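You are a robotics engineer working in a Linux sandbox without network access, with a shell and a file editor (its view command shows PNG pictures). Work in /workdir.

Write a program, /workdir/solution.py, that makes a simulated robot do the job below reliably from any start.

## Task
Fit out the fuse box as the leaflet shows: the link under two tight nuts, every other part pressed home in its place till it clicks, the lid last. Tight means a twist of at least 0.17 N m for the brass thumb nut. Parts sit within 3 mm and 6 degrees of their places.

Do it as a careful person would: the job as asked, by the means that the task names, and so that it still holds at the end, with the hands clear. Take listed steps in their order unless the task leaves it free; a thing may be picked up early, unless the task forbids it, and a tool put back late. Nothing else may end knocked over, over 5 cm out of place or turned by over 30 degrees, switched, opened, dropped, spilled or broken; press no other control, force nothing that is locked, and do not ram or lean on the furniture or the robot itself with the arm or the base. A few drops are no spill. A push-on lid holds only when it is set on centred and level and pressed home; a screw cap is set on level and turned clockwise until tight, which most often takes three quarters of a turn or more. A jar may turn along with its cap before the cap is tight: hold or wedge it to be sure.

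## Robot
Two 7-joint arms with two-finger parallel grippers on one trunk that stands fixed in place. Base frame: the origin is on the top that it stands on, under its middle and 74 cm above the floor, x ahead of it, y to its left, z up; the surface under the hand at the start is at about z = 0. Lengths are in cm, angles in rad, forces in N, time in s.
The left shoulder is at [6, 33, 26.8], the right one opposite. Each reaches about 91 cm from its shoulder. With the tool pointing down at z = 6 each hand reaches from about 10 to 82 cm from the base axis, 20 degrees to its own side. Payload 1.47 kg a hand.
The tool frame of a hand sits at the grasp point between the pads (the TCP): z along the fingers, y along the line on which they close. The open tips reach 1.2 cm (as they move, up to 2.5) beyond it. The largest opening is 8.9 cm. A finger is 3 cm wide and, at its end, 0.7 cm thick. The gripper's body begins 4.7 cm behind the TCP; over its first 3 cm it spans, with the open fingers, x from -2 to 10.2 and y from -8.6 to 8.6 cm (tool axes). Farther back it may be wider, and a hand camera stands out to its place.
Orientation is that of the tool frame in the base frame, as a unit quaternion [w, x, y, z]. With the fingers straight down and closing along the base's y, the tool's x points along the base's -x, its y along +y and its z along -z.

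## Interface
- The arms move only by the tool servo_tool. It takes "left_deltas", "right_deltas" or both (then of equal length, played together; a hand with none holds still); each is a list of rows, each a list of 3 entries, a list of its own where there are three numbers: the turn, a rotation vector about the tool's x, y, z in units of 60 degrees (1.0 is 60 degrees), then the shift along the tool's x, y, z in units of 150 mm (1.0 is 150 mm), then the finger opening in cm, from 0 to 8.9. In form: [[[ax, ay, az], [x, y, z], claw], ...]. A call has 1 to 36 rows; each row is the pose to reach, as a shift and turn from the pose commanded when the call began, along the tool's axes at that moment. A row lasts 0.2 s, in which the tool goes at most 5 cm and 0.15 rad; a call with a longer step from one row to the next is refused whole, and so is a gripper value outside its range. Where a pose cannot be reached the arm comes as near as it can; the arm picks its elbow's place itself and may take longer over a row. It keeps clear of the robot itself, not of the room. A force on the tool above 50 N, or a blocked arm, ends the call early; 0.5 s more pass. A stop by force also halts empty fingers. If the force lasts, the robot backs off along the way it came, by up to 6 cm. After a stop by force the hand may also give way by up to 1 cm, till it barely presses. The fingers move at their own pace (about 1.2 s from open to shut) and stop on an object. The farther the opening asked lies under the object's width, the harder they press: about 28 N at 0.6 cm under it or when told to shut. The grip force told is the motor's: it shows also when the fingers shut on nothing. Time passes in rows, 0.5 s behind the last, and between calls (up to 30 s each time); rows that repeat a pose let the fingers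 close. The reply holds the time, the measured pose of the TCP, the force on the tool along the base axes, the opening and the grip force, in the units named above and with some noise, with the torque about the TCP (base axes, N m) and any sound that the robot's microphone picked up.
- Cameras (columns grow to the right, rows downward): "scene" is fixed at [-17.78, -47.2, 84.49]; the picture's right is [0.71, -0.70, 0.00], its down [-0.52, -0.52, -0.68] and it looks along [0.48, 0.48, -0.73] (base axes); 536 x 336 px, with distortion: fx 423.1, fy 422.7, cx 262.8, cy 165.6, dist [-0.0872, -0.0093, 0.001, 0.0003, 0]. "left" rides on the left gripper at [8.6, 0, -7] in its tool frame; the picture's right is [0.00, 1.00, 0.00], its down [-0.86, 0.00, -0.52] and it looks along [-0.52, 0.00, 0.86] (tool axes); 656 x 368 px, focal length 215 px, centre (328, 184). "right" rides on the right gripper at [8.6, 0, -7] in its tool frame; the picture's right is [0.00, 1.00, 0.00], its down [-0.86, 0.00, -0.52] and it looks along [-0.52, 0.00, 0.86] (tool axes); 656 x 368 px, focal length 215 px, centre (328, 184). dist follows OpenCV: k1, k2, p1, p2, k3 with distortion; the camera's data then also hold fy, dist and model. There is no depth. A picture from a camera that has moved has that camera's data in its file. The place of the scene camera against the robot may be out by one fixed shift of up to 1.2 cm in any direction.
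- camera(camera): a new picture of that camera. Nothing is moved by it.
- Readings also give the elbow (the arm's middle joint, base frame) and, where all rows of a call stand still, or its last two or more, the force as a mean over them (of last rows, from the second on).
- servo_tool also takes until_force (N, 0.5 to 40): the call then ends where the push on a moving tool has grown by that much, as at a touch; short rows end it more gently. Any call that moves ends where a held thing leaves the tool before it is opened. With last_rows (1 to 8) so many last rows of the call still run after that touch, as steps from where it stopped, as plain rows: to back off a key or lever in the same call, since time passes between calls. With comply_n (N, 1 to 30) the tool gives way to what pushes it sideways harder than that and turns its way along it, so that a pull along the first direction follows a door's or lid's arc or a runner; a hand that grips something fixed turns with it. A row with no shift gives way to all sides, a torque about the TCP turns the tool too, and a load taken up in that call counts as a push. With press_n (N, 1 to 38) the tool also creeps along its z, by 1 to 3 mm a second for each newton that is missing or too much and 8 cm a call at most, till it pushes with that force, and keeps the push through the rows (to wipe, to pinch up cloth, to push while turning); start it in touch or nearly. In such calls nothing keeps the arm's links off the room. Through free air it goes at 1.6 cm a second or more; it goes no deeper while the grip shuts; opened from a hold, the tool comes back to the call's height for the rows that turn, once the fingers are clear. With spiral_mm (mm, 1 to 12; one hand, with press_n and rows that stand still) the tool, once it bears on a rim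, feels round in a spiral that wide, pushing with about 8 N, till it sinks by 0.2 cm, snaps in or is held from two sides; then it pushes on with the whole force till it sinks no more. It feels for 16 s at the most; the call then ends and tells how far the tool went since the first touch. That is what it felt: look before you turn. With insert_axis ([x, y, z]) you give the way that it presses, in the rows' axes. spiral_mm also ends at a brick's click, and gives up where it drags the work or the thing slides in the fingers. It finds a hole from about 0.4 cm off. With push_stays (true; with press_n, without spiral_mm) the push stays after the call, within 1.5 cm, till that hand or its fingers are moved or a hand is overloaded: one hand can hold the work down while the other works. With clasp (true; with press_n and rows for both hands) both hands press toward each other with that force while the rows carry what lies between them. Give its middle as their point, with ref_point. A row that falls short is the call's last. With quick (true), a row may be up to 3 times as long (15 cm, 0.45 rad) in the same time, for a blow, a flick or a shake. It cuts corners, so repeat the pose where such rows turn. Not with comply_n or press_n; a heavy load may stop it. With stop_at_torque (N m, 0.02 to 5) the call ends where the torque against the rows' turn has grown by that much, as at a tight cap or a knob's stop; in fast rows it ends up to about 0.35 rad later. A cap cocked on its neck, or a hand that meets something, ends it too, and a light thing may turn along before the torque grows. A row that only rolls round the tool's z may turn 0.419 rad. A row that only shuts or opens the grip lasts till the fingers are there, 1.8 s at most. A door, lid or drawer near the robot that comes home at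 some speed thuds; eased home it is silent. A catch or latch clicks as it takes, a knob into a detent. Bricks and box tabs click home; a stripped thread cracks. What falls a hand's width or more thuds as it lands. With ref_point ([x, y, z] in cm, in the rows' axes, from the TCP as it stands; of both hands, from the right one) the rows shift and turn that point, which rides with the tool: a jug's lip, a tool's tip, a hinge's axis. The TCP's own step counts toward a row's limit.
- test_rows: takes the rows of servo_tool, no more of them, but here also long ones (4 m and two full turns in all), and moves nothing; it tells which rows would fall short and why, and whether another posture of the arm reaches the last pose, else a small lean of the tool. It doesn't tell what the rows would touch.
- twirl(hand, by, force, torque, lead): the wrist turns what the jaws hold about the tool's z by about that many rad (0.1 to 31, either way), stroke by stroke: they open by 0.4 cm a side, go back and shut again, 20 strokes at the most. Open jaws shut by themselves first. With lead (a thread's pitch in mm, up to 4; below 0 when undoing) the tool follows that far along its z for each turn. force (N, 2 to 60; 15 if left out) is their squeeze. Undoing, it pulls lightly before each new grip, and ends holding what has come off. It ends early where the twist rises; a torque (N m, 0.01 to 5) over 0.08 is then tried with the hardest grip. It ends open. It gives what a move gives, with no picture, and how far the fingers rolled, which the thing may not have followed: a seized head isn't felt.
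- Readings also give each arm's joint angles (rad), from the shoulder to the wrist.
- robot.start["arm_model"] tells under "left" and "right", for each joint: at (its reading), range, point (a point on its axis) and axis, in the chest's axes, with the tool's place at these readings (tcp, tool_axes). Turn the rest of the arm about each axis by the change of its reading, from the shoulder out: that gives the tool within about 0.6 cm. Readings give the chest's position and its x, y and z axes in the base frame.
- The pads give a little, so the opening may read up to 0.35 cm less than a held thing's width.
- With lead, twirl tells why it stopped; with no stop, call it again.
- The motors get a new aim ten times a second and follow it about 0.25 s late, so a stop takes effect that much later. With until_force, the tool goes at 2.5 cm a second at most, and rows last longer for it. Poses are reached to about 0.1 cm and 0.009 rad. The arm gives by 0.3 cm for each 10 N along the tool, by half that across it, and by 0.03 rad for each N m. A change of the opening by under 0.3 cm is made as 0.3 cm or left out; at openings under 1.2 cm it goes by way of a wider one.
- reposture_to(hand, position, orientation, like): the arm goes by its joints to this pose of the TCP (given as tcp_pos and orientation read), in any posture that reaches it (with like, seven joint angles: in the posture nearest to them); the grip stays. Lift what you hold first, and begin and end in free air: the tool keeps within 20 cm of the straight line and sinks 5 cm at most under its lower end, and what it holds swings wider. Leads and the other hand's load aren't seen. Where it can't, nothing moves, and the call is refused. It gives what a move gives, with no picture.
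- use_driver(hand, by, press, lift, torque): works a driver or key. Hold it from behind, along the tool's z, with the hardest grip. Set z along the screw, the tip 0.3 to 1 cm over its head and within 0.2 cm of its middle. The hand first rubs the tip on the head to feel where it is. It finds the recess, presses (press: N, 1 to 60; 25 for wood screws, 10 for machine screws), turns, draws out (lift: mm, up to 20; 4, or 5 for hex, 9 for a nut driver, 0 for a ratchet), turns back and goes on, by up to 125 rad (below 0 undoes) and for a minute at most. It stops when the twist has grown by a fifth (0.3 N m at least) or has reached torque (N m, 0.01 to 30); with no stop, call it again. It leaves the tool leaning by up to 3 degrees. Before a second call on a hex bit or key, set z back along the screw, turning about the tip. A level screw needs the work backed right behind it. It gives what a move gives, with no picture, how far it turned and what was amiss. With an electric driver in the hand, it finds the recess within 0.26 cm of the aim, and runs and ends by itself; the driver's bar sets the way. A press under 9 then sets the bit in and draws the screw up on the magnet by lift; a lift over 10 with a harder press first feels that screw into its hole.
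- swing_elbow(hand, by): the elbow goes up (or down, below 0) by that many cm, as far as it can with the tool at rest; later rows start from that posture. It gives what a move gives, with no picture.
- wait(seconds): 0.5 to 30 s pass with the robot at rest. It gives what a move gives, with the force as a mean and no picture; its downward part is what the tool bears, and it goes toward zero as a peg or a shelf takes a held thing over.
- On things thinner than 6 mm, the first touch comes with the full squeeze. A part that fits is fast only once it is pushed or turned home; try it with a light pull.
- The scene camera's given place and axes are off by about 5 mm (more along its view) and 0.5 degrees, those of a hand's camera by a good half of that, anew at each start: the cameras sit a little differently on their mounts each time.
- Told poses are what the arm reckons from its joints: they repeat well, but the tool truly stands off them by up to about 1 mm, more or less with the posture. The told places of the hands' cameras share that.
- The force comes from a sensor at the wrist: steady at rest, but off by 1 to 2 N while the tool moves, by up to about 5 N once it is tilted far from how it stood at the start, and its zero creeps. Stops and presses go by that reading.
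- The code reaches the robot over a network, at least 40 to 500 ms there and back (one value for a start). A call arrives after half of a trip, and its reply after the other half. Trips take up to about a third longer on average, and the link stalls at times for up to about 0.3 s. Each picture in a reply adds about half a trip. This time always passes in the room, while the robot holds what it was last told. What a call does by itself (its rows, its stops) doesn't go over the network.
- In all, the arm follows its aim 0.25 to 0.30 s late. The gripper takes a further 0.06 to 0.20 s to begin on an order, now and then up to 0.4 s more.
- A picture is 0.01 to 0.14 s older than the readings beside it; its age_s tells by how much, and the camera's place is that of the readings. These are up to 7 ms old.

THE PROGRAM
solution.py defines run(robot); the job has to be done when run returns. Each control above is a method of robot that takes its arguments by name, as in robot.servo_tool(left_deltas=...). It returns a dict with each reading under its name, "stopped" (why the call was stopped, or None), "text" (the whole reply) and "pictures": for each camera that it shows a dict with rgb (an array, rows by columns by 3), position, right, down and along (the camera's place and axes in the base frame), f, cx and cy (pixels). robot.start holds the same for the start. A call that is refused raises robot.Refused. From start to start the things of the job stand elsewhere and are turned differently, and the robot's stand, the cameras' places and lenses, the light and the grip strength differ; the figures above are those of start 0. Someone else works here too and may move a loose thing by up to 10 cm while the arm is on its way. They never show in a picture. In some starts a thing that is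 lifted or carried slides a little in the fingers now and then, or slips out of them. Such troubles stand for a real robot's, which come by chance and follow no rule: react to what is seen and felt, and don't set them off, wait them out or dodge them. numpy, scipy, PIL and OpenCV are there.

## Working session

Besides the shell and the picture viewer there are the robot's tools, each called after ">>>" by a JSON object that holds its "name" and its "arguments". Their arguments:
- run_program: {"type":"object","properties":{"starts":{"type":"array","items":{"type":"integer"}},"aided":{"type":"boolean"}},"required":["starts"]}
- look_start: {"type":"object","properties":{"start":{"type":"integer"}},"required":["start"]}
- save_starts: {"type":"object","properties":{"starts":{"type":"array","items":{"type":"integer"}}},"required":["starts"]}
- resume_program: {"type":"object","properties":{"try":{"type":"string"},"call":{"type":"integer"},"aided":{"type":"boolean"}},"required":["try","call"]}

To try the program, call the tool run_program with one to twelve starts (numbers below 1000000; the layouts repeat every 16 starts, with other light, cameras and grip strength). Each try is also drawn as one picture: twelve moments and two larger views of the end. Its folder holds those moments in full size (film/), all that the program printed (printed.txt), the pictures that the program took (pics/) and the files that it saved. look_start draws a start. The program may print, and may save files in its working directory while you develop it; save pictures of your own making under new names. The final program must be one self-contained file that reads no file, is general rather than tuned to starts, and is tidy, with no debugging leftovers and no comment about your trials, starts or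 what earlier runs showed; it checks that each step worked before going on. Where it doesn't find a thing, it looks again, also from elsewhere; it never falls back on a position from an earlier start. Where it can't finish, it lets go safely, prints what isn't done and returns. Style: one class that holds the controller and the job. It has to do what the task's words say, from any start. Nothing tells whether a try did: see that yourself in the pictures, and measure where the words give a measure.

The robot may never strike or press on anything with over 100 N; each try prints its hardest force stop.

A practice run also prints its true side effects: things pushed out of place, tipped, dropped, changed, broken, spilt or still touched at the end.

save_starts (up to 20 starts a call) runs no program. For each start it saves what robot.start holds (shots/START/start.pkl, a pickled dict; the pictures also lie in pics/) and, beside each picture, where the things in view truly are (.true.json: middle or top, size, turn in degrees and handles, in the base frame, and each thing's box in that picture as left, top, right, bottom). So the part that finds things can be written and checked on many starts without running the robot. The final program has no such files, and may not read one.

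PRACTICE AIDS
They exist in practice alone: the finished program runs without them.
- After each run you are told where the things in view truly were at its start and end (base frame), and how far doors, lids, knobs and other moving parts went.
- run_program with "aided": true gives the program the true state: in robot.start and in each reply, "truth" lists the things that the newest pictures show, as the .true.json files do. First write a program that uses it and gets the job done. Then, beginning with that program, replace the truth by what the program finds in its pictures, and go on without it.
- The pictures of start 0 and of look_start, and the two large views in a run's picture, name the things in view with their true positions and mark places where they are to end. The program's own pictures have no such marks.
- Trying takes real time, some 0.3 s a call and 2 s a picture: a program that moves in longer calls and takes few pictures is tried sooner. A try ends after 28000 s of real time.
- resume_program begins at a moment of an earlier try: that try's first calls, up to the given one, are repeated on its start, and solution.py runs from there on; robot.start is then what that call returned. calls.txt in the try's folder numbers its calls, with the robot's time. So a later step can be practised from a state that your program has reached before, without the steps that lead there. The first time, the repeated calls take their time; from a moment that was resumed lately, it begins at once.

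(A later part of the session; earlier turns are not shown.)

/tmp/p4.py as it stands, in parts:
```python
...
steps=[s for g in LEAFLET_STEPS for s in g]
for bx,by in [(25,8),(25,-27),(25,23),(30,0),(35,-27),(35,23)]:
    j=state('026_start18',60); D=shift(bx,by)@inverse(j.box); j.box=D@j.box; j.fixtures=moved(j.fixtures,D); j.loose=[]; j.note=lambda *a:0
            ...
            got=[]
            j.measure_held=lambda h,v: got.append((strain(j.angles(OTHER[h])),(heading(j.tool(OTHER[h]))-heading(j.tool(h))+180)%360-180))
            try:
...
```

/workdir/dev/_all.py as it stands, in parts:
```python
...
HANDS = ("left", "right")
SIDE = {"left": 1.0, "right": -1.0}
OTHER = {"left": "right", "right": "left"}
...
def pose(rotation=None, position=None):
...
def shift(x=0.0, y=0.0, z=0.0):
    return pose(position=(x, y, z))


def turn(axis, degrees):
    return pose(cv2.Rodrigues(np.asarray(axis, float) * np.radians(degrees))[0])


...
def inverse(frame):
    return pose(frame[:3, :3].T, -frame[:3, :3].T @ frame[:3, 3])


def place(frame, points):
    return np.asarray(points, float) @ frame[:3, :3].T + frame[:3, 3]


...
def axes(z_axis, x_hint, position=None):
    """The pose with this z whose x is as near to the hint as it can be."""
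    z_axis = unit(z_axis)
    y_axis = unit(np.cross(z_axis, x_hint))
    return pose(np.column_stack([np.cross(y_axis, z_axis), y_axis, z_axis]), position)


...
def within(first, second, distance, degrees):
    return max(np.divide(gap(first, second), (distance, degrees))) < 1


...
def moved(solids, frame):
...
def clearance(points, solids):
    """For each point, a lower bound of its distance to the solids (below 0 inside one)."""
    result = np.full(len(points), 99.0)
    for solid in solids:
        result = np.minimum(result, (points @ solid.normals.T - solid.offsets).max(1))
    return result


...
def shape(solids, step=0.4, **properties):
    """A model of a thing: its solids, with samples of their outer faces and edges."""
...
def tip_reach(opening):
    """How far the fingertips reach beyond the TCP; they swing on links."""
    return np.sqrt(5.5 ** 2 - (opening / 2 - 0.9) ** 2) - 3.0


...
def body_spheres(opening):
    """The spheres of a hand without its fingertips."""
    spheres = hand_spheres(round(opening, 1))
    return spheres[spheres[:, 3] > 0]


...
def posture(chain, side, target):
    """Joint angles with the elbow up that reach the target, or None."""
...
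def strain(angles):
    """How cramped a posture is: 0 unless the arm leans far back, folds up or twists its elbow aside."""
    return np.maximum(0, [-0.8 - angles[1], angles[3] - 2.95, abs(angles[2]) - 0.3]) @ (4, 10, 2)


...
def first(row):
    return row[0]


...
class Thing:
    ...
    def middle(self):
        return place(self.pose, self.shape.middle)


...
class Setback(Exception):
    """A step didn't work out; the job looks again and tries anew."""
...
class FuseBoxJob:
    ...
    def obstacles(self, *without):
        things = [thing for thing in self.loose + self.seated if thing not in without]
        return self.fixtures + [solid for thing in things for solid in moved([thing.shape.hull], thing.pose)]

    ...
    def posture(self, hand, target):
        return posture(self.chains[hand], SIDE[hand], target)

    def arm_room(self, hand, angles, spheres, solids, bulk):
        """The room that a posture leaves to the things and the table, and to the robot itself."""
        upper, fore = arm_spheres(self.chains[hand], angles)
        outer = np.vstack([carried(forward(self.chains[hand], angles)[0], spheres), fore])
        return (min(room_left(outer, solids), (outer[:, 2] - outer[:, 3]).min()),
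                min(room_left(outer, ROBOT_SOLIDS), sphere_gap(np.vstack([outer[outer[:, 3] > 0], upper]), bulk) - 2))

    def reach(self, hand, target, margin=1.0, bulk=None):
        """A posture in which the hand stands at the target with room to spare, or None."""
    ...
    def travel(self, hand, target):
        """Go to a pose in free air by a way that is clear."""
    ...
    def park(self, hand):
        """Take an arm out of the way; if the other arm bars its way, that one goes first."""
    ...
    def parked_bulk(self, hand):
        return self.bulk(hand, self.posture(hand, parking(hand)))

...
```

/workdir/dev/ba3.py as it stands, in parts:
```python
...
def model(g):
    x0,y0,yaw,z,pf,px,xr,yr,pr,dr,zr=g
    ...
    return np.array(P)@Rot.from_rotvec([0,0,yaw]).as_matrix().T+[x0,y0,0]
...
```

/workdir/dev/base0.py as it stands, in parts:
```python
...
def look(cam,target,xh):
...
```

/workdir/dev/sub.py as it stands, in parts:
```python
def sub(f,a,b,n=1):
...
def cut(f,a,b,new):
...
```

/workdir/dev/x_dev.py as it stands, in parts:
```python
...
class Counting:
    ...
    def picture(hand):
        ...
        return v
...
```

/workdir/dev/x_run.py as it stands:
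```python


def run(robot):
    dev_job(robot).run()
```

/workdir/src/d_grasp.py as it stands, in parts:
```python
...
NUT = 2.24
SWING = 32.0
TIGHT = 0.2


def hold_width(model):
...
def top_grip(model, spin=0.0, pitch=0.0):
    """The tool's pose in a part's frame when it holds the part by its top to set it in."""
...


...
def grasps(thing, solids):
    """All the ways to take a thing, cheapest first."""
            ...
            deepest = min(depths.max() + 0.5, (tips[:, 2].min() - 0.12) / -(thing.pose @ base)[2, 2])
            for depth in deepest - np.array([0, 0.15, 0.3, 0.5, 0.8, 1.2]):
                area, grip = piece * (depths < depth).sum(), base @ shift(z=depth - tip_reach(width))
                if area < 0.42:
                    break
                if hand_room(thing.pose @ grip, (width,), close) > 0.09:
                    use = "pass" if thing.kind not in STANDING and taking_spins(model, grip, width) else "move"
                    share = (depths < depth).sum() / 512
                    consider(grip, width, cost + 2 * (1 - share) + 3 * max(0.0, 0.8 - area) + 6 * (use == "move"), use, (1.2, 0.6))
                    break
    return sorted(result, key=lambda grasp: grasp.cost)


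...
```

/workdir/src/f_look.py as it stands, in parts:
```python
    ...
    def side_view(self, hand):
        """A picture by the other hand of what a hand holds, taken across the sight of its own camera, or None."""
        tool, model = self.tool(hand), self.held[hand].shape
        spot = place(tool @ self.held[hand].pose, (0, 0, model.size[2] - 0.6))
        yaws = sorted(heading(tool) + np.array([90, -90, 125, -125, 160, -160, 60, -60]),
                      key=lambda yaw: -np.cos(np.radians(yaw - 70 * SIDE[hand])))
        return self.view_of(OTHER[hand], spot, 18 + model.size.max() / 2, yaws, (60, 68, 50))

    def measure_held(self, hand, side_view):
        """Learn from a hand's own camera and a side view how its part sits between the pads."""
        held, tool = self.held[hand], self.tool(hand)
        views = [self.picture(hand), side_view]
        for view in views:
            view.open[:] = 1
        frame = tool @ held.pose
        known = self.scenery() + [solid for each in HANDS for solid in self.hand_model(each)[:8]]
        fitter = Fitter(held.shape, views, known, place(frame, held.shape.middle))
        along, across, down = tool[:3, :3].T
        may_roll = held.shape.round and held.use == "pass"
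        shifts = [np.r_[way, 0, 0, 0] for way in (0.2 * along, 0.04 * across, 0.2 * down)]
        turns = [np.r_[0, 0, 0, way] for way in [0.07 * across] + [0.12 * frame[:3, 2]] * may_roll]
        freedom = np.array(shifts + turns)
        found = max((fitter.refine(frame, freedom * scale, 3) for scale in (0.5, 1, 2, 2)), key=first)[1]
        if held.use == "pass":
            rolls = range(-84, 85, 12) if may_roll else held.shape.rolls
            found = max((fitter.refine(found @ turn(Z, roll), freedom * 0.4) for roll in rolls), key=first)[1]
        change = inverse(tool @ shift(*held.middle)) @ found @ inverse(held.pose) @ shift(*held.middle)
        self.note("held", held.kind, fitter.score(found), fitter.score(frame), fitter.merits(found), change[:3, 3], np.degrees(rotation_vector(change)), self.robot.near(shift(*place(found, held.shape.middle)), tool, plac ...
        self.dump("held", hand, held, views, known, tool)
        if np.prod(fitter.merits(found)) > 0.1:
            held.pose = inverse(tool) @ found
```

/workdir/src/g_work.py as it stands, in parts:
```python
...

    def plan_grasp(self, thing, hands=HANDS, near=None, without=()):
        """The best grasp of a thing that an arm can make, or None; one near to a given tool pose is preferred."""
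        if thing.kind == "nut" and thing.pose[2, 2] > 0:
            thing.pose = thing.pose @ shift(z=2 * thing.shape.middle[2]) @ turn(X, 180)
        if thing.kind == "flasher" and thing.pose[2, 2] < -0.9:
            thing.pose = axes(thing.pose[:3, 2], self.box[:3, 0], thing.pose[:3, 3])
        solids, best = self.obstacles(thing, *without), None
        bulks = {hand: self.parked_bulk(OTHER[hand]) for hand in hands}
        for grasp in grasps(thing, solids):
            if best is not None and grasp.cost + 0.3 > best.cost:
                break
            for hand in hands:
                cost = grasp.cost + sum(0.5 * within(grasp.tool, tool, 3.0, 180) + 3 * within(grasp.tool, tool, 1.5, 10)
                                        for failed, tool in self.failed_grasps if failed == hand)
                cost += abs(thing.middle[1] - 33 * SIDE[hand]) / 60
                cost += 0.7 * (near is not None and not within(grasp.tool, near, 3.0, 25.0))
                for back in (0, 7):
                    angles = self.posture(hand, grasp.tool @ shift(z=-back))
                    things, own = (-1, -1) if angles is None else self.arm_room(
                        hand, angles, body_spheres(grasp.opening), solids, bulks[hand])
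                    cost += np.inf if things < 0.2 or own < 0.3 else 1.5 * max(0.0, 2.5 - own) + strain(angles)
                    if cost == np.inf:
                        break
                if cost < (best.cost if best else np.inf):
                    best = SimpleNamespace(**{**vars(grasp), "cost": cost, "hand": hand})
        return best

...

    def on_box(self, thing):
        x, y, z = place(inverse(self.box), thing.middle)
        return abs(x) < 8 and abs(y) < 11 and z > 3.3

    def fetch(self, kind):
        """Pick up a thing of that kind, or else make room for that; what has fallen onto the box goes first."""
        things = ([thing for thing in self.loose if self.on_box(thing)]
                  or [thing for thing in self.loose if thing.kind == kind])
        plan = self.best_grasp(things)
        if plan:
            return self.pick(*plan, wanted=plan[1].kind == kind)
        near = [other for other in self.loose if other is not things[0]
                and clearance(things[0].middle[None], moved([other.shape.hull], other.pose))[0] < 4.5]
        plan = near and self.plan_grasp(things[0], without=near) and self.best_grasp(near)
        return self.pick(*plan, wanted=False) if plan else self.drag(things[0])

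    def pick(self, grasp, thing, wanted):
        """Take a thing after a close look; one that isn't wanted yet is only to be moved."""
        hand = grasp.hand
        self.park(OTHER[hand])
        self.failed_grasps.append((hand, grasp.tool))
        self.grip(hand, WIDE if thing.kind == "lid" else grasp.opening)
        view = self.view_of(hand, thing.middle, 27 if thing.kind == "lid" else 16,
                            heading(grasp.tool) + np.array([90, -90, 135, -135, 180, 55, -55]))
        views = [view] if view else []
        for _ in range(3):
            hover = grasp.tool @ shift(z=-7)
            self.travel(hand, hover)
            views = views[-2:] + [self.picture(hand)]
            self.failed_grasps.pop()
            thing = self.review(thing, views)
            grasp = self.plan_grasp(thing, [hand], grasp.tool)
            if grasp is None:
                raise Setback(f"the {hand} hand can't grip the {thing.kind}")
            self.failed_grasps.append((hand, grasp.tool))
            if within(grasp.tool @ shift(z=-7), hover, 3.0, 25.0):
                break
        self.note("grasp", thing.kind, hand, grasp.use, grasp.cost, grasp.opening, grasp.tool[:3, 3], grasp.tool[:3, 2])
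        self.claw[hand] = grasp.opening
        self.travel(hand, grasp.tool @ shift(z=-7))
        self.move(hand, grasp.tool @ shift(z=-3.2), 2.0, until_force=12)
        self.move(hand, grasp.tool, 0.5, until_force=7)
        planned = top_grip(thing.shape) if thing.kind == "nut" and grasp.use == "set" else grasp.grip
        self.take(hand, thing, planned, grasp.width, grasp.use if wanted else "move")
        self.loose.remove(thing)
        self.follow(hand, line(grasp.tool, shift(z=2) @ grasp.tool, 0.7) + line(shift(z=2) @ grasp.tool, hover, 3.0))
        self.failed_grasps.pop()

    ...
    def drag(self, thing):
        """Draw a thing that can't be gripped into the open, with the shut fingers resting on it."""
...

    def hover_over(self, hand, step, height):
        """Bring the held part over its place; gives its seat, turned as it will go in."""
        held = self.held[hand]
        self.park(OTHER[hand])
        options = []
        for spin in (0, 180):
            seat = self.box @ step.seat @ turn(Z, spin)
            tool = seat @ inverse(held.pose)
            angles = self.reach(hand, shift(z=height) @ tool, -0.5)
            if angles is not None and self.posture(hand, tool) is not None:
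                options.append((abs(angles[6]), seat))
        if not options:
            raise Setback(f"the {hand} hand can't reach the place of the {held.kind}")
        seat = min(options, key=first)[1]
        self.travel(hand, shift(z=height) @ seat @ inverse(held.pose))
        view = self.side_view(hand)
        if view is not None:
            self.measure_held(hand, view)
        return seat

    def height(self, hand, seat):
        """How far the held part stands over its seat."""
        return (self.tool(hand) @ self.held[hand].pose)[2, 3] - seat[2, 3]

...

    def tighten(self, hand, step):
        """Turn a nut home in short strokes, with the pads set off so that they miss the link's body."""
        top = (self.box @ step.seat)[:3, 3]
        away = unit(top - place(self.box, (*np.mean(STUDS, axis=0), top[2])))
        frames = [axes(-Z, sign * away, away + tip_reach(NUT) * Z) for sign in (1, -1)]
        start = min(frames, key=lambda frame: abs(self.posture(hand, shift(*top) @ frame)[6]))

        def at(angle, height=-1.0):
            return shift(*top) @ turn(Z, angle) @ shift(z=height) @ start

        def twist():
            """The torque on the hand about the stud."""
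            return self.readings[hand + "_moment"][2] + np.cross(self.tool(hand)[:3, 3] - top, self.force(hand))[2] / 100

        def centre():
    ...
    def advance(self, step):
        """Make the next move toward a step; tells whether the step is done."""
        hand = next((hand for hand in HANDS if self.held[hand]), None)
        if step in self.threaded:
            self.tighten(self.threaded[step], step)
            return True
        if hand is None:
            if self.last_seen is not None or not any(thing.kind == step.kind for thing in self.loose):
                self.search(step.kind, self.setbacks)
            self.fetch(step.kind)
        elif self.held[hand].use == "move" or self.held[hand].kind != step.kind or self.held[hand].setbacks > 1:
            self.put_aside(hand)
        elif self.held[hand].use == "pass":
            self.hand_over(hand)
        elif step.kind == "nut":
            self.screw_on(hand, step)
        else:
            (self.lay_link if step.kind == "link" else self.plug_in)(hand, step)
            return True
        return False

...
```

```bash
cd /workdir; cat > /tmp/e2.py <<'EOF'
from sub import *
sub('f_look.py','''        spot = place(tool @ self.held[hand].pose, (0, 0, model.size[2] - 0.6))
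''','''        spot = place(tool @ self.held[hand].pose, (0, 0, model.size[2] - 0.4)) - min(2.5, model.size[0] / 2) * tool[:3, 0]
''')
sub('f_look.py','views = [self.picture(hand), side_view]\n','views = [self.picture(hand)] + ([side_view] if side_view else [])\n')
cut('g_work.py','    def plan_grasp(','    def on_box(','''    def plan_grasp(self, thing, step=None, hands=HANDS, near=None, without=()):
        """The best grasp of a thing for a step (without one: only to move it), or None.

        A grasp near to a given tool pose is preferred, and those that have failed are shunned.
        """
        if thing.kind == "nut" and thing.pose[2, 2] > 0:
            thing.pose = thing.pose @ shift(z=2 * thing.shape.middle[2]) @ turn(X, 180)
        if thing.kind == "flasher" and thing.pose[2, 2] < -0.9:
            thing.pose = axes(thing.pose[:3, 2], self.box[:3, 0], thing.pose[:3, 3])
        solids, best = self.obstacles(thing, *without), None
        bulks = {hand: self.parked_bulk(OTHER[hand]) for hand in hands}
        setting = {hand: self.best_seat(hand, step, top_grip(thing.shape))[0] if step else np.inf for hand in HANDS}
        for grasp in grasps(thing, solids):
            if best is not None and grasp.cost + 0.3 > best.cost:
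                break
            for hand in hands:
                onward = {"set": setting[hand], "pass": setting[OTHER[hand]], "move": 0.0}[grasp.use]
                cost = grasp.cost + min(onward, MOVING) + abs(thing.middle[1] - 33 * SIDE[hand]) / 60
                cost += sum(0.5 * within(grasp.tool, tool, 3.0, 180) + 3 * within(grasp.tool, tool, 1.5, 10)
                            for failed, tool in self.failed_grasps if failed == hand)
                cost += 0.7 * (near is not None and not within(grasp.tool, near, 3.0, 25.0))
                for back in (0, 7):
                    if cost < (best.cost if best else np.inf):
                        angles = self.posture(hand, grasp.tool @ shift(z=-back))
                        things, own = (-1, -1) if angles is None else self.arm_room(
                            hand, angles, body_spheres(grasp.opening), solids, bulks[hand])
                        cost += np.inf if things < 0.2 or own < 0.3 else 1.5 * max(0.0, 2.5 - own) + strain(angles)
                if cost < (best.cost if best else np.inf):
                    use = grasp.use if onward < MOVING else "move"
                    best = SimpleNamespace(**{**vars(grasp), "cost": cost, "hand": hand, "use": use})
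        return best

    def best_grasp(self, things, step=None):
        """The cheapest grasp of any of the things, with that thing; None if there is none."""
        plans = [(self.plan_grasp(thing, step), thing) for thing in things]
        return min((plan for plan in plans if plan[0]), key=lambda plan: plan[0].cost, default=None)

''')
cut('g_work.py','    def fetch(','        hand = grasp.hand','''    def fetch(self, step):
        """Pick up a thing for a step, or else make room for that; what has fallen onto the box goes first."""
        things = ([thing for thing in self.loose if self.on_box(thing)][:1]
                  or [thing for thing in self.loose if thing.kind == step.kind])
        step = step if things[0].kind == step.kind else None
        plan = self.best_grasp(things, step)
        if plan:
            return self.pick(*plan, step)
        near = [other for other in self.loose if other is not things[0]
                and clearance(things[0].middle[None], moved([other.shape.hull], other.pose))[0] < 4.5]
        plan = near and self.plan_grasp(things[0], without=near) and self.best_grasp(near)
        return self.pick(*plan) if plan else self.drag(things[0])

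    def pick(self, grasp, thing, step=None):
        """Take a thing after a close look."""
''')
sub('g_work.py','self.plan_grasp(thing, [hand], grasp.tool)','self.plan_grasp(thing, step, [hand], grasp.tool)')
sub('g_work.py','grasp.use if wanted else "move")','grasp.use)')
sub('g_work.py','self.fetch(step.kind)','self.fetch(step)')
sub('d_grasp.py','6 * (use == "move")','MOVING * (use == "move")')
sub('d_grasp.py','TIGHT = 0.2\n','TIGHT = 0.2\nMOVING = 6.0\n')
cut('g_work.py','    def hover_over(','    def height(','''    def best_seat(self, hand, step, grip):
        """The cost for a hand of setting in a part with that grip, and the seat turned the better way round."""
        options, bulk = [(np.inf, None)], self.parked_bulk(OTHER[hand])
        for spin in (0, 180):
            seat = self.box @ step.seat @ turn(Z, spin)
            postures = [self.reach(hand, shift(z=up) @ seat @ grip, -9, bulk) for up in (0, 5)]
            if all(angles is not None for angles in postures):
                options.append((strain(postures[0]) + abs(postures[0][6]) / 10, seat))
        return min(options, key=first)

    def hover_over(self, hand, step, height):
        """Bring the held part over its place; gives its seat, turned as it will go in."""
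        held = self.held[hand]
        seat = self.best_seat(hand, step, inverse(held.pose))[1]
        if seat is None:
            raise Setback(f"the {hand} hand can't reach the place of the {held.kind}")
        self.park(OTHER[hand])
        self.travel(hand, shift(z=height) @ seat @ inverse(held.pose))
        self.measure_held(hand, self.side_view(hand))
        return seat

''')
sub('g_work.py','''        frames = [axes(-Z, sign * away, away + tip_reach(NUT) * Z) for sign in (1, -1)]
        start = min(frames, key=lambda frame: abs(self.posture(hand, shift(*top) @ frame)[6]))
''','''        frames = [axes(-Z, sign * away, away + tip_reach(NUT) * Z) for sign in (1, -1)]
        start = min(frames, key=lambda frame: self.turning_cost(hand, shift(*top) @ frame))
''')
sub('g_work.py','    def tighten(self','''    def turning_cost(self, hand, tool):
        """How awkward it is for a hand to swing to and fro about an upright tool pose."""
        postures = [self.reach(hand, tool @ turn(Z, angle), -9, self.parked_bulk(OTHER[hand])) for angle in (SWING, -SWING)]
        return sum(9.0 if angles is None else abs(angles[6]) for angles in postures)

    def tighten(self''')
EOF
./py /tmp/e2.py; sed -i "s/j.measure_held=lambda h,v: got.append/j.measure_held=lambda h,v: v and got.append/; s/\[(25,8),(25,-27),(25,23),(30,0),(35,-27),(35,23)\]/[(25,8),(30,0),(35,-27),(35,23)]/" /tmp/p4.py; time ./py /tmp/p4.py; ./mk dev/x_dev.py dev/x_run.py
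```

```text
25 8 l  link:0.0/0.0@-60 nut:0.0/NONE nut:0.0/NONE rela:0.0/0.0@60 rela:0.0/0.0@60 fuse:0.1/0.0@-125 pull:0.0/0.3@-90 fuse:1.1/0.0@-90 fuse:0.0/0.7@-125 lid:0.0/0.0@60
25 8 r  link:0.0/0.0@60 nut:0.0/NONE nut:0.0/NONE rela:0.0/0.0@-60 rela:0.0/0.2@60 fuse:0.0/0.0@60 pull:0.0/0.0@60 fuse:0.0/0.0@60 fuse:0.0/0.0@60 lid:0.0/0.0@-60
30 0 l  link:0.0/0.0@-60 nut:0.0/NONE nut:0.0/NONE rela:0.0/0.0@-59 rela:0.0/0.0@60 fuse:0.0/0.5@-125 pull:0.0/0.0@-90 fuse:0.0/0.5@-125 fuse:0.0/0.0@-60 lid:0.0/0.0@60
30 0 r  link:0.0/0.0@125 nut:0.0/0.0@125 nut:0.0/0.4@125 rela:0.0/0.0@-60 rela:0.0/0.0@60 fuse:0.0/0.1@90 pull:0.0/0.0@90 fuse:0.0/0.0@60 fuse:0.0/0.5@90 lid:0.0/0.0@-60
35 -27 l  link:FAIL(the left hand can') nut:FAIL(the left hand can') nut:0.0/0.2@-125 rela:0.0/0.0@60 rela:FAIL(the left hand can') fuse:0.0/0.0@-90 pull:0.0/0.3@-125 fuse:0.0/0.0@-90 fuse:0.0/0.0@-90 lid:0.0/0.0@-125
35 -27 r  link:0.0/0.0@90 nut:0.0/0.0@125 nut:0.2/NONE rela:0.0/0.0@-60 rela:0.0/0.0@-160 fuse:0.0/0.0@125 pull:0.0/0.0@125 fuse:0.0/0.0@125 fuse:0.2/0.0@125 lid:0.0/NONE
35 23 l  link:0.0/0.0@-125 nut:0.0/0.0@-125 nut:0.0/0.0@-125 rela:0.0/NONE rela:0.0/0.0@60 fuse:0.0/0.0@-125 pull:0.0/0.0@-125 fuse:0.3/0.0@-90 fuse:0.0/0.0@-125 lid:0.0/0.0@60
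35 23 r  link:0.0/0.0@90 nut:0.0/NONE nut:0.0/NONE rela:FAIL(the right hand can) rela:0.0/0.0@-60 fuse:0.0/0.6@125 pull:0.0/0.0@90 fuse:0.0/0.7@125 fuse:0.0/0.0@90 lid:0.0/0.0@-60
2101 solution.py
real	0m40.545s
user	0m38.960s
sys	0m0.225s
```

>>> {"name": "run_program", "arguments": {"starts": [33,34,36,41,43,44], "aided": true}}

```text
start 33: the program ran to its end; ended at 1893 s after 788 calls; force stops 0; side effects: none; picture: runs/027_start33/film.png
truly, at the start (base frame, cm): brass thumb nut middle [19.7, 41.0, 0.8], turned 87.0 degrees; brown relay middle [32.5, -5.5, 2.0], turned -90.0 degrees; white relay middle [24.0, 21.8, 1.6], turned 70.0 degrees; round flasher middle [4.8, -17.6, 1.4], turned 14.0 degrees; black relay middle [37.8, 8.8, 1.4], turned -41.0 degrees; purple relay middle [30.3, -36.7, 1.4], turned -45.0 degrees; red fuse middle [2.6, -9.0, 0.5], turned 88.0 degrees; yellow fuse middle [6.4, -23.4, 0.5], turned 78.0 degrees; green fuse middle [28.4, -10.5, 0.5], turned -34.0 degrees; blue fuse middle [48.2, -34.1, 0.5], turned -98.0 degrees; orange fuse middle [13.9, -0.4, 0.5], turned 118.0 degrees; green fuse middle [19.1, -32.5, 0.5], turned 136.0 degrees; orange fuse middle [42.7, -24.5, 0.5], turned -71.0 degrees; yellow fuse middle [11.4, -9.4, 0.5], turned 131.0 degrees; red fuse middle [36.6, 2.5, 0.5], turned -152.0 degrees; blue fuse middle [28.4, -22.0, 0.5], turned -174.0 degrees
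truly, at the end (base frame, cm): copper link middle [22.9, 0.6, 5.4], turned 92.0 degrees; brass thumb nut middle [26.9, -0.7, 4.7], turned -8.0 degrees; brass thumb nut middle [19.2, 2.2, 4.7], turned -140.0 degrees; brown relay middle [32.5, -5.5, 2.0], turned -90.0 degrees; white relay middle [24.0, 21.8, 1.6], turned 70.0 degrees; round flasher middle [4.8, -17.6, 1.4], turned 14.0 degrees; black relay middle [37.8, 8.8, 1.4], turned -41.0 degrees; purple relay middle [30.3, -36.7, 1.4], turned -45.0 degrees; red fuse middle [2.6, -9.0, 0.5], turned 88.0 degrees; yellow fuse middle [6.4, -23.4, 0.5], turned 78.0 degrees; green fuse middle [28.2, -11.9, 0.5], turned -11.0 degrees; blue fuse middle [48.2, -34.1, 0.5], turned -98.0 degrees; orange fuse middle [13.9, -0.4, 0.5], turned 166.0 degrees; green fuse middle [19.1, -32.5, 0.5], turned 136.0 degrees; orange fuse middle [42.7, -24.5, 0.5], turned -71.0 degrees; yellow fuse middle [11.4, -9.4, 0.5], turned 131.0 degrees
didn't get to its place: stopped in row 7 (left hand): the force on the tool changed by as much as was asked; the commanded pose now lies on the row's line, as far along as the tool got.
Setback: the left hand didn't get to its place: stopped in row 8 (left hand): the force on the tool changed by as much as was asked; the commanded pose now lies on the row's line, as far along as the tool got.
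Setback: the left hand didn't get to its place: stopped in row 7 (left hand): the force on the tool changed by as much as was asked; the commanded pose now lies on the row's line, as far along as the tool got.
Setback: the left hand didn't get to its place: stopped in row 8 (left hand): the force on the tool changed by as much as was asked; the commanded pose now lies on the row's line, as far along as the tool got.
Setback: the left hand didn't get to its place: stopped in row 7 (left hand): the force on the tool changed by as much as was asked; the commanded pose now lies on the row's line, as far along as the tool got.
Setback: the left hand didn't get to its place: stopped in row 7 (left hand): the force on the tool changed by as much as was asked; the commanded pose now lies on the row's line, as far along as the tool got.
Setback: the left hand didn't get to its place: stopped in row 7 (left hand): the force on the tool changed by as much as was asked; the commanded pose now lies on the row's line, as far along as the tool got.
Setback: the left hand didn't get to its place: stopped in row 8 (left hand): the force on the tool changed by as much as was asked; the commanded pose now lies on the row's line, as far along as the tool got.
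Setback: the left hand didn't get to its place: stopped in row 7 (left hand): the force on the tool changed by as much as was asked; the commanded pose now lies on the row's line, as far along as the tool got.
Setback: the left hand didn't get to its place: stopped in row 8 (left hand): the force on the tool changed by as much as was asked; the commanded pose now lies on the row's line, as far along as the tool got.
Setback: the left hand didn't get to its place: stopped in row 8 (left hand): the force on the tool changed by as much as was asked; the commanded pose now lies on the row's line, as far along as the tool got.
Not done: nut, nut, brown relay, white relay, flasher, black relay, purple relay, red fuse, yellow fuse, green fuse, blue fuse, orange fuse, puller, green fuse, orange fuse, yellow fuse, red fuse, blue fuse, lid.

start 34: the program ran to its end; ended at 6240 s after 1905 calls; force stops 0; side effects: none; picture: runs/027_start34/film.png
truly, at the start (base frame, cm): copper link middle [41.3, 33.7, 0.8], turned -180.0 degrees; brass thumb nut middle [29.8, 28.8, 0.8], turned 61.0 degrees; brass thumb nut middle [24.8, 56.4, 0.8], turned -26.0 degrees; brown relay middle [41.3, 0.9, 2.2], turned 103.0 degrees; white relay middle [40.1, 25.3, 2.2], turned 88.0 degrees; round flasher middle [36.9, -34.4, 1.4], turned -93.0 degrees; black relay middle [50.2, 0.1, 1.4], turned -65.0 degrees; purple relay middle [20.3, -8.9, 1.4], turned -140.0 degrees; red fuse middle [17.0, -20.7, 0.5], turned 34.0 degrees; yellow fuse middle [50.3, -7.9, 0.5], turned 89.0 degrees; green fuse middle [35.7, -25.5, 0.5], turned -140.0 degrees; blue fuse middle [13.4, 2.6, 0.5], turned -84.0 degrees; orange fuse middle [47.9, -36.4, 0.5], turned -92.0 degrees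; green fuse middle [48.6, 14.5, 0.5], turned -23.0 degrees; orange fuse middle [21.2, 4.5, 0.5], turned -56.0 degrees; yellow fuse middle [50.0, -13.4, 0.5], turned 74.0 degrees
truly, at the end (base frame, cm): copper link middle [33.0, 5.6, 5.4], turned -90.0 degrees; brass thumb nut middle [30.3, 5.6, 5.7], turned 135.0 degrees; brass thumb nut middle [35.4, 5.6, 5.6], turned 113.0 degrees; brown relay middle [41.3, 0.9, 2.2], turned 103.0 degrees; white relay middle [40.1, 25.3, 2.2], turned 88.0 degrees; round flasher middle [36.9, -34.4, 1.4], turned -93.0 degrees; black relay middle [50.2, 0.1, 1.4], turned -65.0 degrees; purple relay middle [20.3, -8.9, 1.4], turned -140.0 degrees; red fuse middle [17.0, -20.7, 0.5], turned 34.0 degrees; yellow fuse middle [50.3, -7.9, 0.5], turned 89.0 degrees; green fuse middle [35.7, -25.5, 0.5], turned -140.0 degrees; blue fuse middle [13.4, 2.6, 0.5], turned -84.0 degrees; orange fuse middle [47.9, -36.4, 0.5], turned -92.0 degrees; green fuse middle [48.6, 14.5, 0.5], turned -23.0 degrees; orange fuse middle [21.2, 4.5, 0.5], turned -56.0 degrees; yellow fuse middle [50.0, -13.4, 0.5], turned 74.0 degrees
Setback: the nut isn't on its stud.
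Setback: the nut isn't on its stud.
Setback: the nut isn't on its stud.
Setback: the nut has left the right hand.
Setback: the nut has left the left hand.
Setback: the nut isn't where it was seen.
Setback: the nut doesn't get tight.
Setback: the nut doesn't get tight.
Setback: the nut doesn't get tight.
Setback: the nut doesn't get tight.
Setback: the nut doesn't get tight.
Setback: the nut doesn't get tight.
Setback: the nut doesn't get tight.
Setback: the nut doesn't get tight.
Setback: the nut doesn't get tight.
Setback: the nut doesn't get tight.
Setback: the nut doesn't get tight.
Setback: the nut doesn't get tight.
Setback: the nut doesn't get tight.
Setback: the nut doesn't get tight.
Not done: nut, brown relay, white relay, flasher, black relay, purple relay, red fuse, yellow fuse, green fuse, blue fuse, orange fuse, puller, green fuse, orange fuse, yellow fuse, red fuse, blue fuse, lid.

start 36: the program ran to its end; ended at 2720 s after 1091 calls; force stops 0; side effects: none; picture: runs/027_start36/film.png
truly, at the start (base frame, cm): copper link middle [14.1, -0.7, 0.8], turned -172.0 degrees; brass thumb nut middle [45.7, -1.8, 0.8], turned -125.0 degrees; brass thumb nut middle [17.8, -17.7, 0.8], turned 28.0 degrees; brown relay middle [7.1, -47.8, 1.4], turned -2.0 degrees; white relay middle [38.9, -61.1, 1.4], turned 53.0 degrees; round flasher middle [58.8, -59.2, 1.4], turned -64.0 degrees; black relay middle [39.1, -41.4, 1.4], turned 167.0 degrees; purple relay middle [48.4, -13.7, 1.4], turned 21.0 degrees; red fuse middle [20.4, -58.2, 0.5], turned -171.0 degrees; yellow fuse middle [33.0, -64.9, 0.5], turned 122.0 degrees; green fuse middle [31.3, -54.0, 0.5], turned -35.0 degrees; blue fuse middle [35.6, -29.0, 1.3],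 turned -174.0 degrees; orange fuse middle [26.9, -31.2, 0.5], turned 177.0 degrees; green fuse middle [47.2, -24.7, 0.5], turned 114.0 degrees; orange fuse middle [16.1, -37.5, 0.5], turned -142.0 degrees; yellow fuse middle [51.8, -41.7, 0.5], turned -95.0 degrees
truly, at the end (base frame, cm): copper link middle [32.9, -24.4, 5.4], turned 90.0 degrees; brass thumb nut middle [10.9, -27.3, 1.1], turned -136.0 degrees; brass thumb nut middle [35.4, -24.4, 5.6], turned 2.0 degrees; brown relay middle [7.1, -47.8, 1.4], turned -2.0 degrees; white relay middle [38.9, -61.1, 1.4], turned 53.0 degrees; round flasher middle [58.8, -59.2, 1.4], turned -64.0 degrees; black relay middle [39.1, -41.4, 1.4], turned 167.0 degrees; purple relay middle [48.4, -13.7, 1.4], turned 21.0 degrees; red fuse middle [20.4, -58.2, 0.5], turned -171.0 degrees; yellow fuse middle [33.0, -64.9, 0.5], turned 122.0 degrees; green fuse middle [31.3, -54.0, 0.5], turned -35.0 degrees; blue fuse middle [35.6, -29.0, 1.3], turned -174.0 degrees; orange fuse middle [26.9, -31.2, 0.5], turned 177.0 degrees; green fuse middle [47.2, -24.7, 0.5], turned 114.0 degrees; orange fuse middle [16.1, -37.5, 0.5], turned -142.0 degrees; yellow fuse middle [51.8, -41.7, 0.5], turned -95.0 degrees
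Setback: the nut has left the right hand.
Setback: the nut has left the left hand.
Setback: the nut doesn't get tight.
Setback: the nut isn't on its stud.
Setback: the nut isn't on its stud.
Setback: the nut isn't on its stud.
Setback: the nut isn't on its stud.
Setback: the nut isn't where it was seen.
Setback: the nut isn't where it was seen.
Setback: the nut isn't where it was seen.
Setback: the nut isn't where it was seen.
Setback: the nut isn't where it was seen.
Setback: the nut isn't where it was seen.
Setback: the nut isn't on its stud.
Setback: the nut isn't on its stud.
Setback: the right hand didn't get to its place: stopped in row 7 (right hand): the force on the tool changed by as much as was asked; the commanded pose now lies on the row's line, as far along as the tool got.
Setback: the right hand didn't get to its place: stopped in row 7 (right hand): the force on the tool changed by as much as was asked; the commanded pose now lies on the row's line, as far along as the tool got.
Setback: the right hand didn't get to its place: stopped in row 7 (right hand): the force on the tool changed by as much as was asked; the commanded pose now lies on the row's line, as far along as the tool got.
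Setback: the nut isn't on its stud.
Setback: the right hand can't grip the nut.
Setback: the right hand didn't get to its place: None.
Setback: the right hand didn't get to its place: None.
Setback: the right hand can't grip the red fuse.
Not done: nut, brown relay, white relay, flasher, black relay, purple relay, red fuse, yellow fuse, green fuse, blue fuse, orange fuse, puller, green fuse, orange fuse, yellow fuse, red fuse, blue fuse, lid.

start 41: the program ran to its end; ended at 1420 s after 532 calls; force stops 0; side effects: fb nut1 is still touched; picture: runs/027_start41/film.png
truly, at the start (base frame, cm): copper link middle [27.4, 53.5, 0.8], turned 110.0 degrees; brass thumb nut middle [18.6, 29.7, 0.8], turned 28.0 degrees; brass thumb nut middle [16.7, 19.8, 0.8], turned 75.0 degrees; brown relay middle [39.2, -20.6, 1.4], turned 93.0 degrees; white relay middle [53.9, -19.3, 1.4], turned -65.0 degrees; round flasher middle [46.7, 2.5, 1.4], turned 52.0 degrees; black relay middle [48.1, 17.2, 1.4], turned 81.0 degrees; purple relay middle [42.4, -5.8, 1.8], turned -90.0 degrees; red fuse middle [35.4, -4.1, 1.3], turned -100.0 degrees; yellow fuse middle [36.9, -9.5, 0.5], turned 136.0 degrees; green fuse middle [31.4, -8.2, 0.5], turned 95.0 degrees; blue fuse middle [56.7, -27.0, 0.5], turned 50.0 degrees; orange fuse middle [8.2, -12.0, 0.5], turned 96.0 degrees; green fuse middle [17.9, 0.6, 0.5], turned 70.0 degrees; orange fuse middle [24.9, -33.6, 0.5], turned 118.0 degrees; yellow fuse middle [40.2, -36.4, 0.5], turned 84.0 degrees
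truly, at the end (base frame, cm): copper link middle [33.0, 0.6, 5.4], turned -90.0 degrees; brass thumb nut middle [24.6, -66.4, 28.6], turned -131.0 degrees; brass thumb nut middle [35.4, 0.6, 5.6], turned 76.0 degrees; brown relay middle [39.2, -20.6, 1.4], turned 93.0 degrees; white relay middle [53.9, -19.3, 1.4], turned -65.0 degrees; round flasher middle [46.7, 2.5, 1.4], turned 52.0 degrees; black relay middle [48.1, 17.2, 1.4], turned 81.0 degrees; purple relay middle [42.4, -5.8, 1.8], turned -90.0 degrees; red fuse middle [35.4, -4.1, 1.3], turned -100.0 degrees; yellow fuse middle [36.9, -9.5, 0.5], turned 136.0 degrees; green fuse middle [31.4, -8.2, 0.5], turned 95.0 degrees; blue fuse middle [56.7, -27.0, 0.5], turned 50.0 degrees; orange fuse middle [8.2, -12.0, 0.5], turned 96.0 degrees; green fuse middle [17.9, 0.6, 0.5], turned 70.0 degrees; orange fuse middle [24.9, -33.6, 0.5], turned 118.0 degrees; yellow fuse middle [40.2, -36.4, 0.5], turned 84.0 degrees
Setback: the nut doesn't get tight.
Setback: the nut isn't where it was seen.
Setback: the nut isn't on its stud.
Setback: there is no clear way for the right arm.
Setback: there is no clear way for the right arm.
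Setback: there is no clear way for the right arm.
Setback: there is no clear way for the right arm.
Setback: there is no clear way for the right arm.
Setback: there is no clear way for the right arm.
Setback: there is no clear way for the right arm.
Setback: there is no clear way for the right arm.
Setback: there is no clear way for the right arm.
Setback: there is no clear way for the right arm.
Setback: there is no clear way for the right arm.
Setback: there is no clear way for the right arm.
Setback: there is no clear way for the right arm.
Setback: there is no clear way for the right arm.
Setback: there is no clear way for the right arm.
Setback: there is no clear way for the right arm.
Setback: there is no clear way for the right arm.
Setback: there is no clear way for the right arm.
Setback: there is no clear way for the right arm.
Setback: there is no clear way for the right arm.
Setback: there is no clear way for the right arm.
Not done: nut, brown relay, white relay, flasher, black relay, purple relay, red fuse, yellow fuse, green fuse, blue fuse, orange fuse, puller, green fuse, orange fuse, yellow fuse, red fuse, blue fuse, lid.

start 43: the program ran to its end; ended at 798 s after 223 calls; force stops 0; side effects: none; picture: runs/027_start43/film.png
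truly, at the start (base frame, cm): copper link middle [26.1, 16.0, 0.8], turned 62.0 degrees; brass thumb nut middle [8.9, 23.9, 0.8], turned 76.0 degrees; brass thumb nut middle [19.4, 37.3, 0.8], turned -61.0 degrees; brown relay middle [48.0, -16.3, 1.4], turned -158.0 degrees; white relay middle [25.9, -17.7, 1.4], turned -99.0 degrees; round flasher middle [43.3, -50.2, 1.4], turned 71.0 degrees; black relay middle [17.7, -28.5, 1.4], turned 59.0 degrees; purple relay middle [19.5, -10.4, 1.4], turned -52.0 degrees; red fuse middle [16.7, -21.5, 0.5], turned -53.0 degrees; yellow fuse middle [13.1, -8.4, 0.5], turned 150.0 degrees; green fuse middle [16.3, 5.1, 0.5], turned 112.0 degrees; blue fuse middle [51.5, -34.6, 0.5], turned -6.0 degrees; orange fuse middle [10.3, -20.8, 0.5], turned 116.0 degrees; green fuse middle [33.1, -16.7, 0.5], turned -90.0 degrees; orange fuse middle [38.5, -18.5, 0.5], turned -61.0 degrees; yellow fuse middle [44.9, -0.4, 1.0], turned 0.0 degrees
truly, at the end (base frame, cm): copper link middle [33.0, -9.4, 5.4], turned -90.0 degrees; brass thumb nut middle [16.0, -2.1, 0.8], turned 39.0 degrees; brass thumb nut middle [18.3, 43.5, 0.8], turned -57.0 degrees; brown relay middle [48.0, -16.3, 1.4], turned -158.0 degrees; white relay middle [25.9, -17.7, 1.4], turned -99.0 degrees; round flasher middle [43.3, -50.2, 1.4], turned 71.0 degrees; purple relay middle [19.5, -10.4, 1.4], turned -52.0 degrees; yellow fuse middle [13.1, -8.4, 0.5], turned 150.0 degrees; green fuse middle [16.3, 5.1, 0.5], turned 112.0 degrees; blue fuse middle [51.5, -34.6, 0.5], turned -6.0 degrees; green fuse middle [33.1, -16.7, 0.5], turned -90.0 degrees; orange fuse middle [38.5, -18.5, 0.5], turned -61.0 degrees; yellow fuse middle [44.9, -0.4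, 1.0], turned 0.0 degrees; red fuse middle [38.3, -14.5, 1.3], turned -92.0 degrees; blue fuse middle [25.9, -49.8, 0.5], turned -12.0 degrees; fuse puller middle [28.4, -36.0, 2.7], turned -90.0 degrees
Setback: the nut isn't between the pads of the left hand.
Setback: the left hand didn't get to its place: None.
Setback: the left hand didn't get to its place: None.
Setback: the left hand didn't get to its place: None.
Setback: the left hand didn't get to its place: None.
Setback: the left hand didn't get to its place: None.
Setback: the left hand didn't get to its place: None.
Setback: the left hand didn't get to its place: None.
Setback: the left hand didn't get to its place: None.
Setback: the left hand didn't get to its place: None.
Setback: the left hand didn't get to its place: None.
Setback: the left hand didn't get to its place: None.
Setback: the left hand didn't get to its place: None.
Setback: the left hand didn't get to its place: None.
Setback: the left hand didn't get to its place: None.
Setback: the left hand didn't get to its place: None.
Setback: the left hand didn't get to its place: None.
Setback: the left hand didn't get to its place: None.
Setback: the left hand didn't get to its place: None.
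Setback: the left hand didn't get to its place: None.
Setback: the left hand didn't get to its place: None.
Setback: the left hand didn't get to its place: None.
Setback: the left hand didn't get to its place: None.
Setback: the left hand didn't get to its place: None.
Setback: the left hand didn't get to its place: None.
Setback: the left hand didn't get to its place: None.
Setback: the left hand didn't get to its place: None.
Setback: the left hand didn't get to its place: None.
Setback: the left hand didn't get to its place: None.
Setback: the left hand didn't get to its place: None.
Setback: the left hand didn't get to its place: None.
Setback: the left hand didn't get to its place: None.
Setback: the left hand didn't get to its place: None.
Setback: the left hand didn't get to its place: None.
Setback: the left hand didn't get to its place: None.
Setback: the left hand didn't get to its place: None.
Setback: the left hand didn't get to its place: None.
Setback: the left hand didn't get to its place: None.
Setback: the left hand didn't get to its place: None.
Setback: the left hand didn't get to its place: None.
Setback: the left hand didn't get to its place: None.
Setback: the left hand didn't get to its place: None.
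Not done: nut, nut, brown relay, white relay, flasher, black relay, purple relay, red fuse, yellow fuse, green fuse, blue fuse, orange fuse, puller, green fuse, orange fuse, yellow fuse, red fuse, blue fuse, lid.

start 44: the program ran to its end; ended at 1412 s after 558 calls; force stops 0; side effects: fb nut2 is still touched; picture: runs/027_start44/film.png
truly, at the start (base frame, cm): copper link middle [16.8, 11.4, 0.8], turned -2.0 degrees; brass thumb nut middle [33.1, 38.7, 0.8], turned 14.0 degrees; brass thumb nut middle [26.1, 47.2, 0.8], turned 57.0 degrees; brown relay middle [59.0, -25.0, 1.4], turned -138.0 degrees; white relay middle [52.8, -17.3, 1.4], turned 138.0 degrees; round flasher middle [36.5, -4.2, 1.4], turned 40.0 degrees; black relay middle [47.7, 0.8, 1.4], turned 88.0 degrees; purple relay middle [35.5, -28.4, 1.4], turned 91.0 degrees; red fuse middle [15.1, -14.4, 0.5], turned -147.0 degrees; yellow fuse middle [15.3, -6.1, 0.5], turned -140.0 degrees; green fuse middle [31.5, -1.9, 0.5], turned 42.0 degrees; blue fuse middle [48.5, -31.2, 0.5], turned -70.0 degrees; orange fuse middle [12.3, 1.7, 0.5], turned 132.0 degrees; green fuse middle [38.0, -20.4, 0.5], turned -60.0 degrees; yellow fuse middle [15.0, 19.0, 0.5], turned 80.0 degrees; red fuse middle [20.8, -19.1, 0.5], turned -102.0 degrees
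truly, at the end (base frame, cm): copper link middle [32.9, 5.5, 5.4], turned 90.0 degrees; brass thumb nut middle [35.4, 5.6, 5.6], turned 75.0 degrees; brass thumb nut middle [23.5, 65.6, 27.9], turned 40.0 degrees; brown relay middle [59.0, -25.0, 1.4], turned -138.0 degrees; white relay middle [52.8, -17.3, 1.4], turned 138.0 degrees; round flasher middle [36.5, -4.2, 1.4], turned 40.0 degrees; black relay middle [47.7, 0.8, 1.4], turned 88.0 degrees; purple relay middle [35.5, -28.4, 1.4], turned 91.0 degrees; red fuse middle [15.1, -14.4, 0.5], turned -147.0 degrees; yellow fuse middle [15.3, -6.1, 0.5], turned -140.0 degrees; green fuse middle [31.5, -1.9, 0.5], turned 42.0 degrees; blue fuse middle [48.5, -31.2, 0.5], turned -70.0 degrees; orange fuse middle [12.3, 1.7, 0.5], turned 132.0 degrees; green fuse middle [38.0, -20.4, 0.5], turned -60.0 degrees; orange fuse middle [20.0, -29.9, 0.5], turned 64.0 degrees; yellow fuse middle [6.4, 21.4, 0.5], turned 122.0 degrees
Setback: the nut doesn't get tight.
Setback: the nut isn't on its stud.
Setback: the nut has left the left hand.
Setback: the nut isn't on its stud.
Setback: there is no clear way for the left arm.
Setback: there is no clear way for the left arm.
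Setback: there is no clear way for the left arm.
Setback: there is no clear way for the left arm.
Setback: there is no clear way for the left arm.
Setback: there is no clear way for the left arm.
Setback: there is no clear way for the left arm.
Setback: there is no clear way for the left arm.
Setback: there is no clear way for the left arm.
Setback: there is no clear way for the left arm.
Setback: there is no clear way for the left arm.
Setback: there is no clear way for the left arm.
Setback: there is no clear way for the left arm.
Setback: there is no clear way for the left arm.
Setback: there is no clear way for the left arm.
Setback: there is no clear way for the left arm.
Setback: there is no clear way for the left arm.
Setback: there is no clear way for the left arm.
Setback: there is no clear way for the left arm.
Setback: there is no clear way for the left arm.
Not done: nut, brown relay, white relay, flasher, black relay, purple relay, red fuse, yellow fuse, green fuse, blue fuse, orange fuse, puller, green fuse, orange fuse, yellow fuse, red fuse, blue fuse, lid.
```

```bash
cd /workdir; W=150 ./lg 027 41 0 330 | grep -v "stroke True" | head -50; echo; W=150 ./lg 027 41 100 150 | head -24
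```

```text
[51 t91] survey [35.07 7.96 0.03] missing []
[57 t139] review link link 0.26 0.31 [27.49 53.61 0.81] [ 0. -0. -1.]
[57 t139] grasp link left set 0.43 2.90 [27.49 53.61 2.91] [-0. -0. -1.]
[69 t159] held link 42.70 32.50 [0.19 0.78] [ 0.06 -0.1 0.09] [-0. -1.33 0. ] ('err', [0.0, 0.05, 0.03], 0)
[71 t165] lower 4 -0.04 [0.1 0.3 0.7] None stopped in row 13
[80 t192] review nut nut 0.20 0.19 [16.84 19.83 0.74] [ 0. -0. -1.]
[80 t192] grasp nut left move 7.80 3.42 [16.8 19.91 3.01] [-0.19 0.36 -0.91]
[85 t208] aside nut [18. -8.04 0.4 ] 0 False
[93 t231] REFUSED right [17.3, -6.8, 10.2]
[98 t244] review nut nut 0.15 0.21 [18.02 -7.89 0.74] [-0. 0. -1.]
[98 t244] grasp nut right set 0.50 3.44 [18.02 -7.89 3.07] [ 0. 0. -1.]
[110 t267] held nut 28.64 24.67 [0.17 0.92] [0.02 0.07 0.04] [-0. -0.48 0. ] ('err', [0.04, 0.03, 0.02], 0)
[112 t272] lower 4 0.54 [-0.4 0.3 0.6] None stopped in row 10
[115 t333] twirl [34.62 -0.96 8.52] 8.88 ose is now the measured one
fingers rolled: 1.937
strokes: 3
[189 t592] stroke False -0.16 [ 0.3 -0.2 0.3] 2.21 [-0.01 0.04 0. ]
[191 t599] firm 0.14 [ 0.5 -1.2 0.3] 2.21 [-0. 0.03 0. ]
[193 t606] firm 0.14 [-0.3 -2.1 0.2] 2.21 [-0. 0.04 0. ]
[195 t611] stroke False -0.14 [-0.7 -1.2 0.3] 2.21 [-0. 0.04 0. ]
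[197 t618] firm 0.11 [ 2.6 -1.7 0.1] 2.21 [-0. 0.03 0. ]
[199 t625] firm 0.07 [ 0.4 -2.1 0.3] 2.21 [-0. 0.03 0. ]
[201 t630] stroke False -0.18 [-0.5 -0.8 0.5] 2.21 [-0. 0.03 0. ]
[203 t638] firm -0.02 [ 0.4 -2.3 0.4] 2.21 [-0. 0.03 0. ]
[205 t643] stroke False -0.14 [-0.4 -0.6 0.9] 2.21 [-0. 0.03 0. ]
[207 t650] firm -0.06 [-0.1 -2.9 0.5] 2.23 [-0. 0.03 0. ]
[209 t655] stroke False -0.12 [-0.8 0.5 0. ] 2.21 [-0. 0.03 0. ]
[211 t662] firm -0.03 [-0.1 -2. 0.3] 2.23 [-0. 0.03 0. ]
[213 t668] stroke False -0.04 [-0.9 -0.7 0.8] 2.21 [-0. 0.03 0. ]
[215 t675] firm 0.01 [ 0.1 -2.7 0. ] 2.23 [-0. 0.03 0. ]
[217 t680] stroke False -0.11 [-0.7 -0.2 -0.1] 2.21 [-0. 0.02 0. ]
[219 t687] firm -0.02 [-0.3 0.7 0. ] 2.23 [0. 0.01 0. ]
[221 t693] stroke False -0.09 [-0.3 0. 0.2] 2.21 [-0. 0.02 0. ]
[223 t699] firm -0.01 [-0.1 -2.6 0.7] 2.23 [-0. 0.02 0. ]
[225 t705] stroke False 0.02 [-0.8 -0.1 0.1] 2.21 [-0.01 0.02 0. ]
[227 t712] firm 0.01 [-0.2 -1.8 0.4] 2.23 [-0. 0.02 0. ]
[229 t718] stroke False -0.13 [-0.6 0.2 -0.4] 2.21 [-0. 0.02 0. ]
[231 t724] firm 0.02 [-0.5 -3.1 0.9] 2.23 [-0. 0.02 0. ]
[233 t730] stroke False -0.03 [-1.3 -0.2 0.5] 2.21 [-0. 0.02 0. ]
[235 t736] firm 0.03 [ 0.2 -1.3 0. ] 2.23 [-0. 0.01 0. ]
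[237 t742] stroke False -0.07 [-0.1 1. -0.3] 2.21 [-0. 0.01 0. ]
[239 t749] firm 0.04 [ 0.2 -0.3 0.5] 2.28 [-0. 0.02 0. ]
[241 t755] stroke False -0.11 [-0.9 0.4 0.1] 2.21 [-0. 0.02 0. ]
[243 t762] firm 0.02 [ 0.1 -0.1 -0.1] 2.28 [-0. 0.02 0. ]
[243 t762] SETBACK the nut doesn't get tight
[251 t776] stroke False -0.00 [0.3 1.2 0.4] 2.21 [-0. 0.01 -0. ]
[253 t783] firm 0.01 [ 1.3 -0.3 0.2] 2.28 [-0.01 0.01 -0. ]
[255 t789] stroke False 0.04 [-0.4 0.2 0.4] 2.21 [-0.01 0.01 -0. ]
[257 t795] firm 0.05 [ 0.6 -1.4 0.2] 2.28 [-0.01 0.01 -0. ]
[259 t801] stroke False -0.06 [-0.2 0.4 -0.1] 2.21 [-0.01 0.02 -0. ]

[110 t267] held nut 28.64 24.67 [0.17 0.92] [0.02 0.07 0.04] [-0. -0.48 0. ] ('err', [0.04, 0.03, 0.02], 0)
[112 t272] lower 4 0.54 [-0.4 0.3 0.6] None stopped in row 10
[115 t333] twirl [34.62 -0.96 8.52] 8.88 ose is now the measured one
[125 t360] stroke True 0.00 [1.7 1.3 0.3] 2.16 [-0. 0.01 0. ]
[127 t367] stroke True -0.02 [ 0.4 -0.7 0.5] 2.23 [-0.01 0.02 -0. ]
[129 t374] stroke True -0.01 [-0.8 -1.1 0.9] 2.28 [-0.01 0.03 -0. ]
[131 t381] stroke True -0.00 [-0.5 -1.1 0.8] 2.28 [-0.01 0.03 -0. ]
[133 t388] stroke True -0.03 [-1.2 -1.1 0.9] 2.21 [-0.01 0.02 -0. ]
[135 t395] stroke True -0.00 [-1. -1. 0.2] 2.21 [-0.01 0.03 -0. ]
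[137 t402] stroke True 0.01 [-0.2 -1.3 0.1] 2.28 [-0.01 0.03 -0. ]
[139 t410] stroke True 0.00 [-0.3 -1.8 0.7] 2.28 [-0.01 0.02 -0. ]
[141 t416] stroke True -0.00 [-0.7 -1. 0.1] 2.21 [-0.01 0.03 -0. ]
[143 t424] stroke True -0.01 [-0.7 -1.1 0.5] 2.21 [-0.01 0.02 -0. ]
[145 t432] stroke True 0.03 [ 0.8 -2.8 4. ] 2.28 [-0.02 0.02 0. ]
[147 t439] stroke True 0.01 [-0.8 -0.4 0.1] 2.28 [-0.01 0.02 0. ]
[149 t447] stroke True -0.03 [-1.2 -2.6 -1.6] 2.23 [-0.01 0.03 0. ]
```

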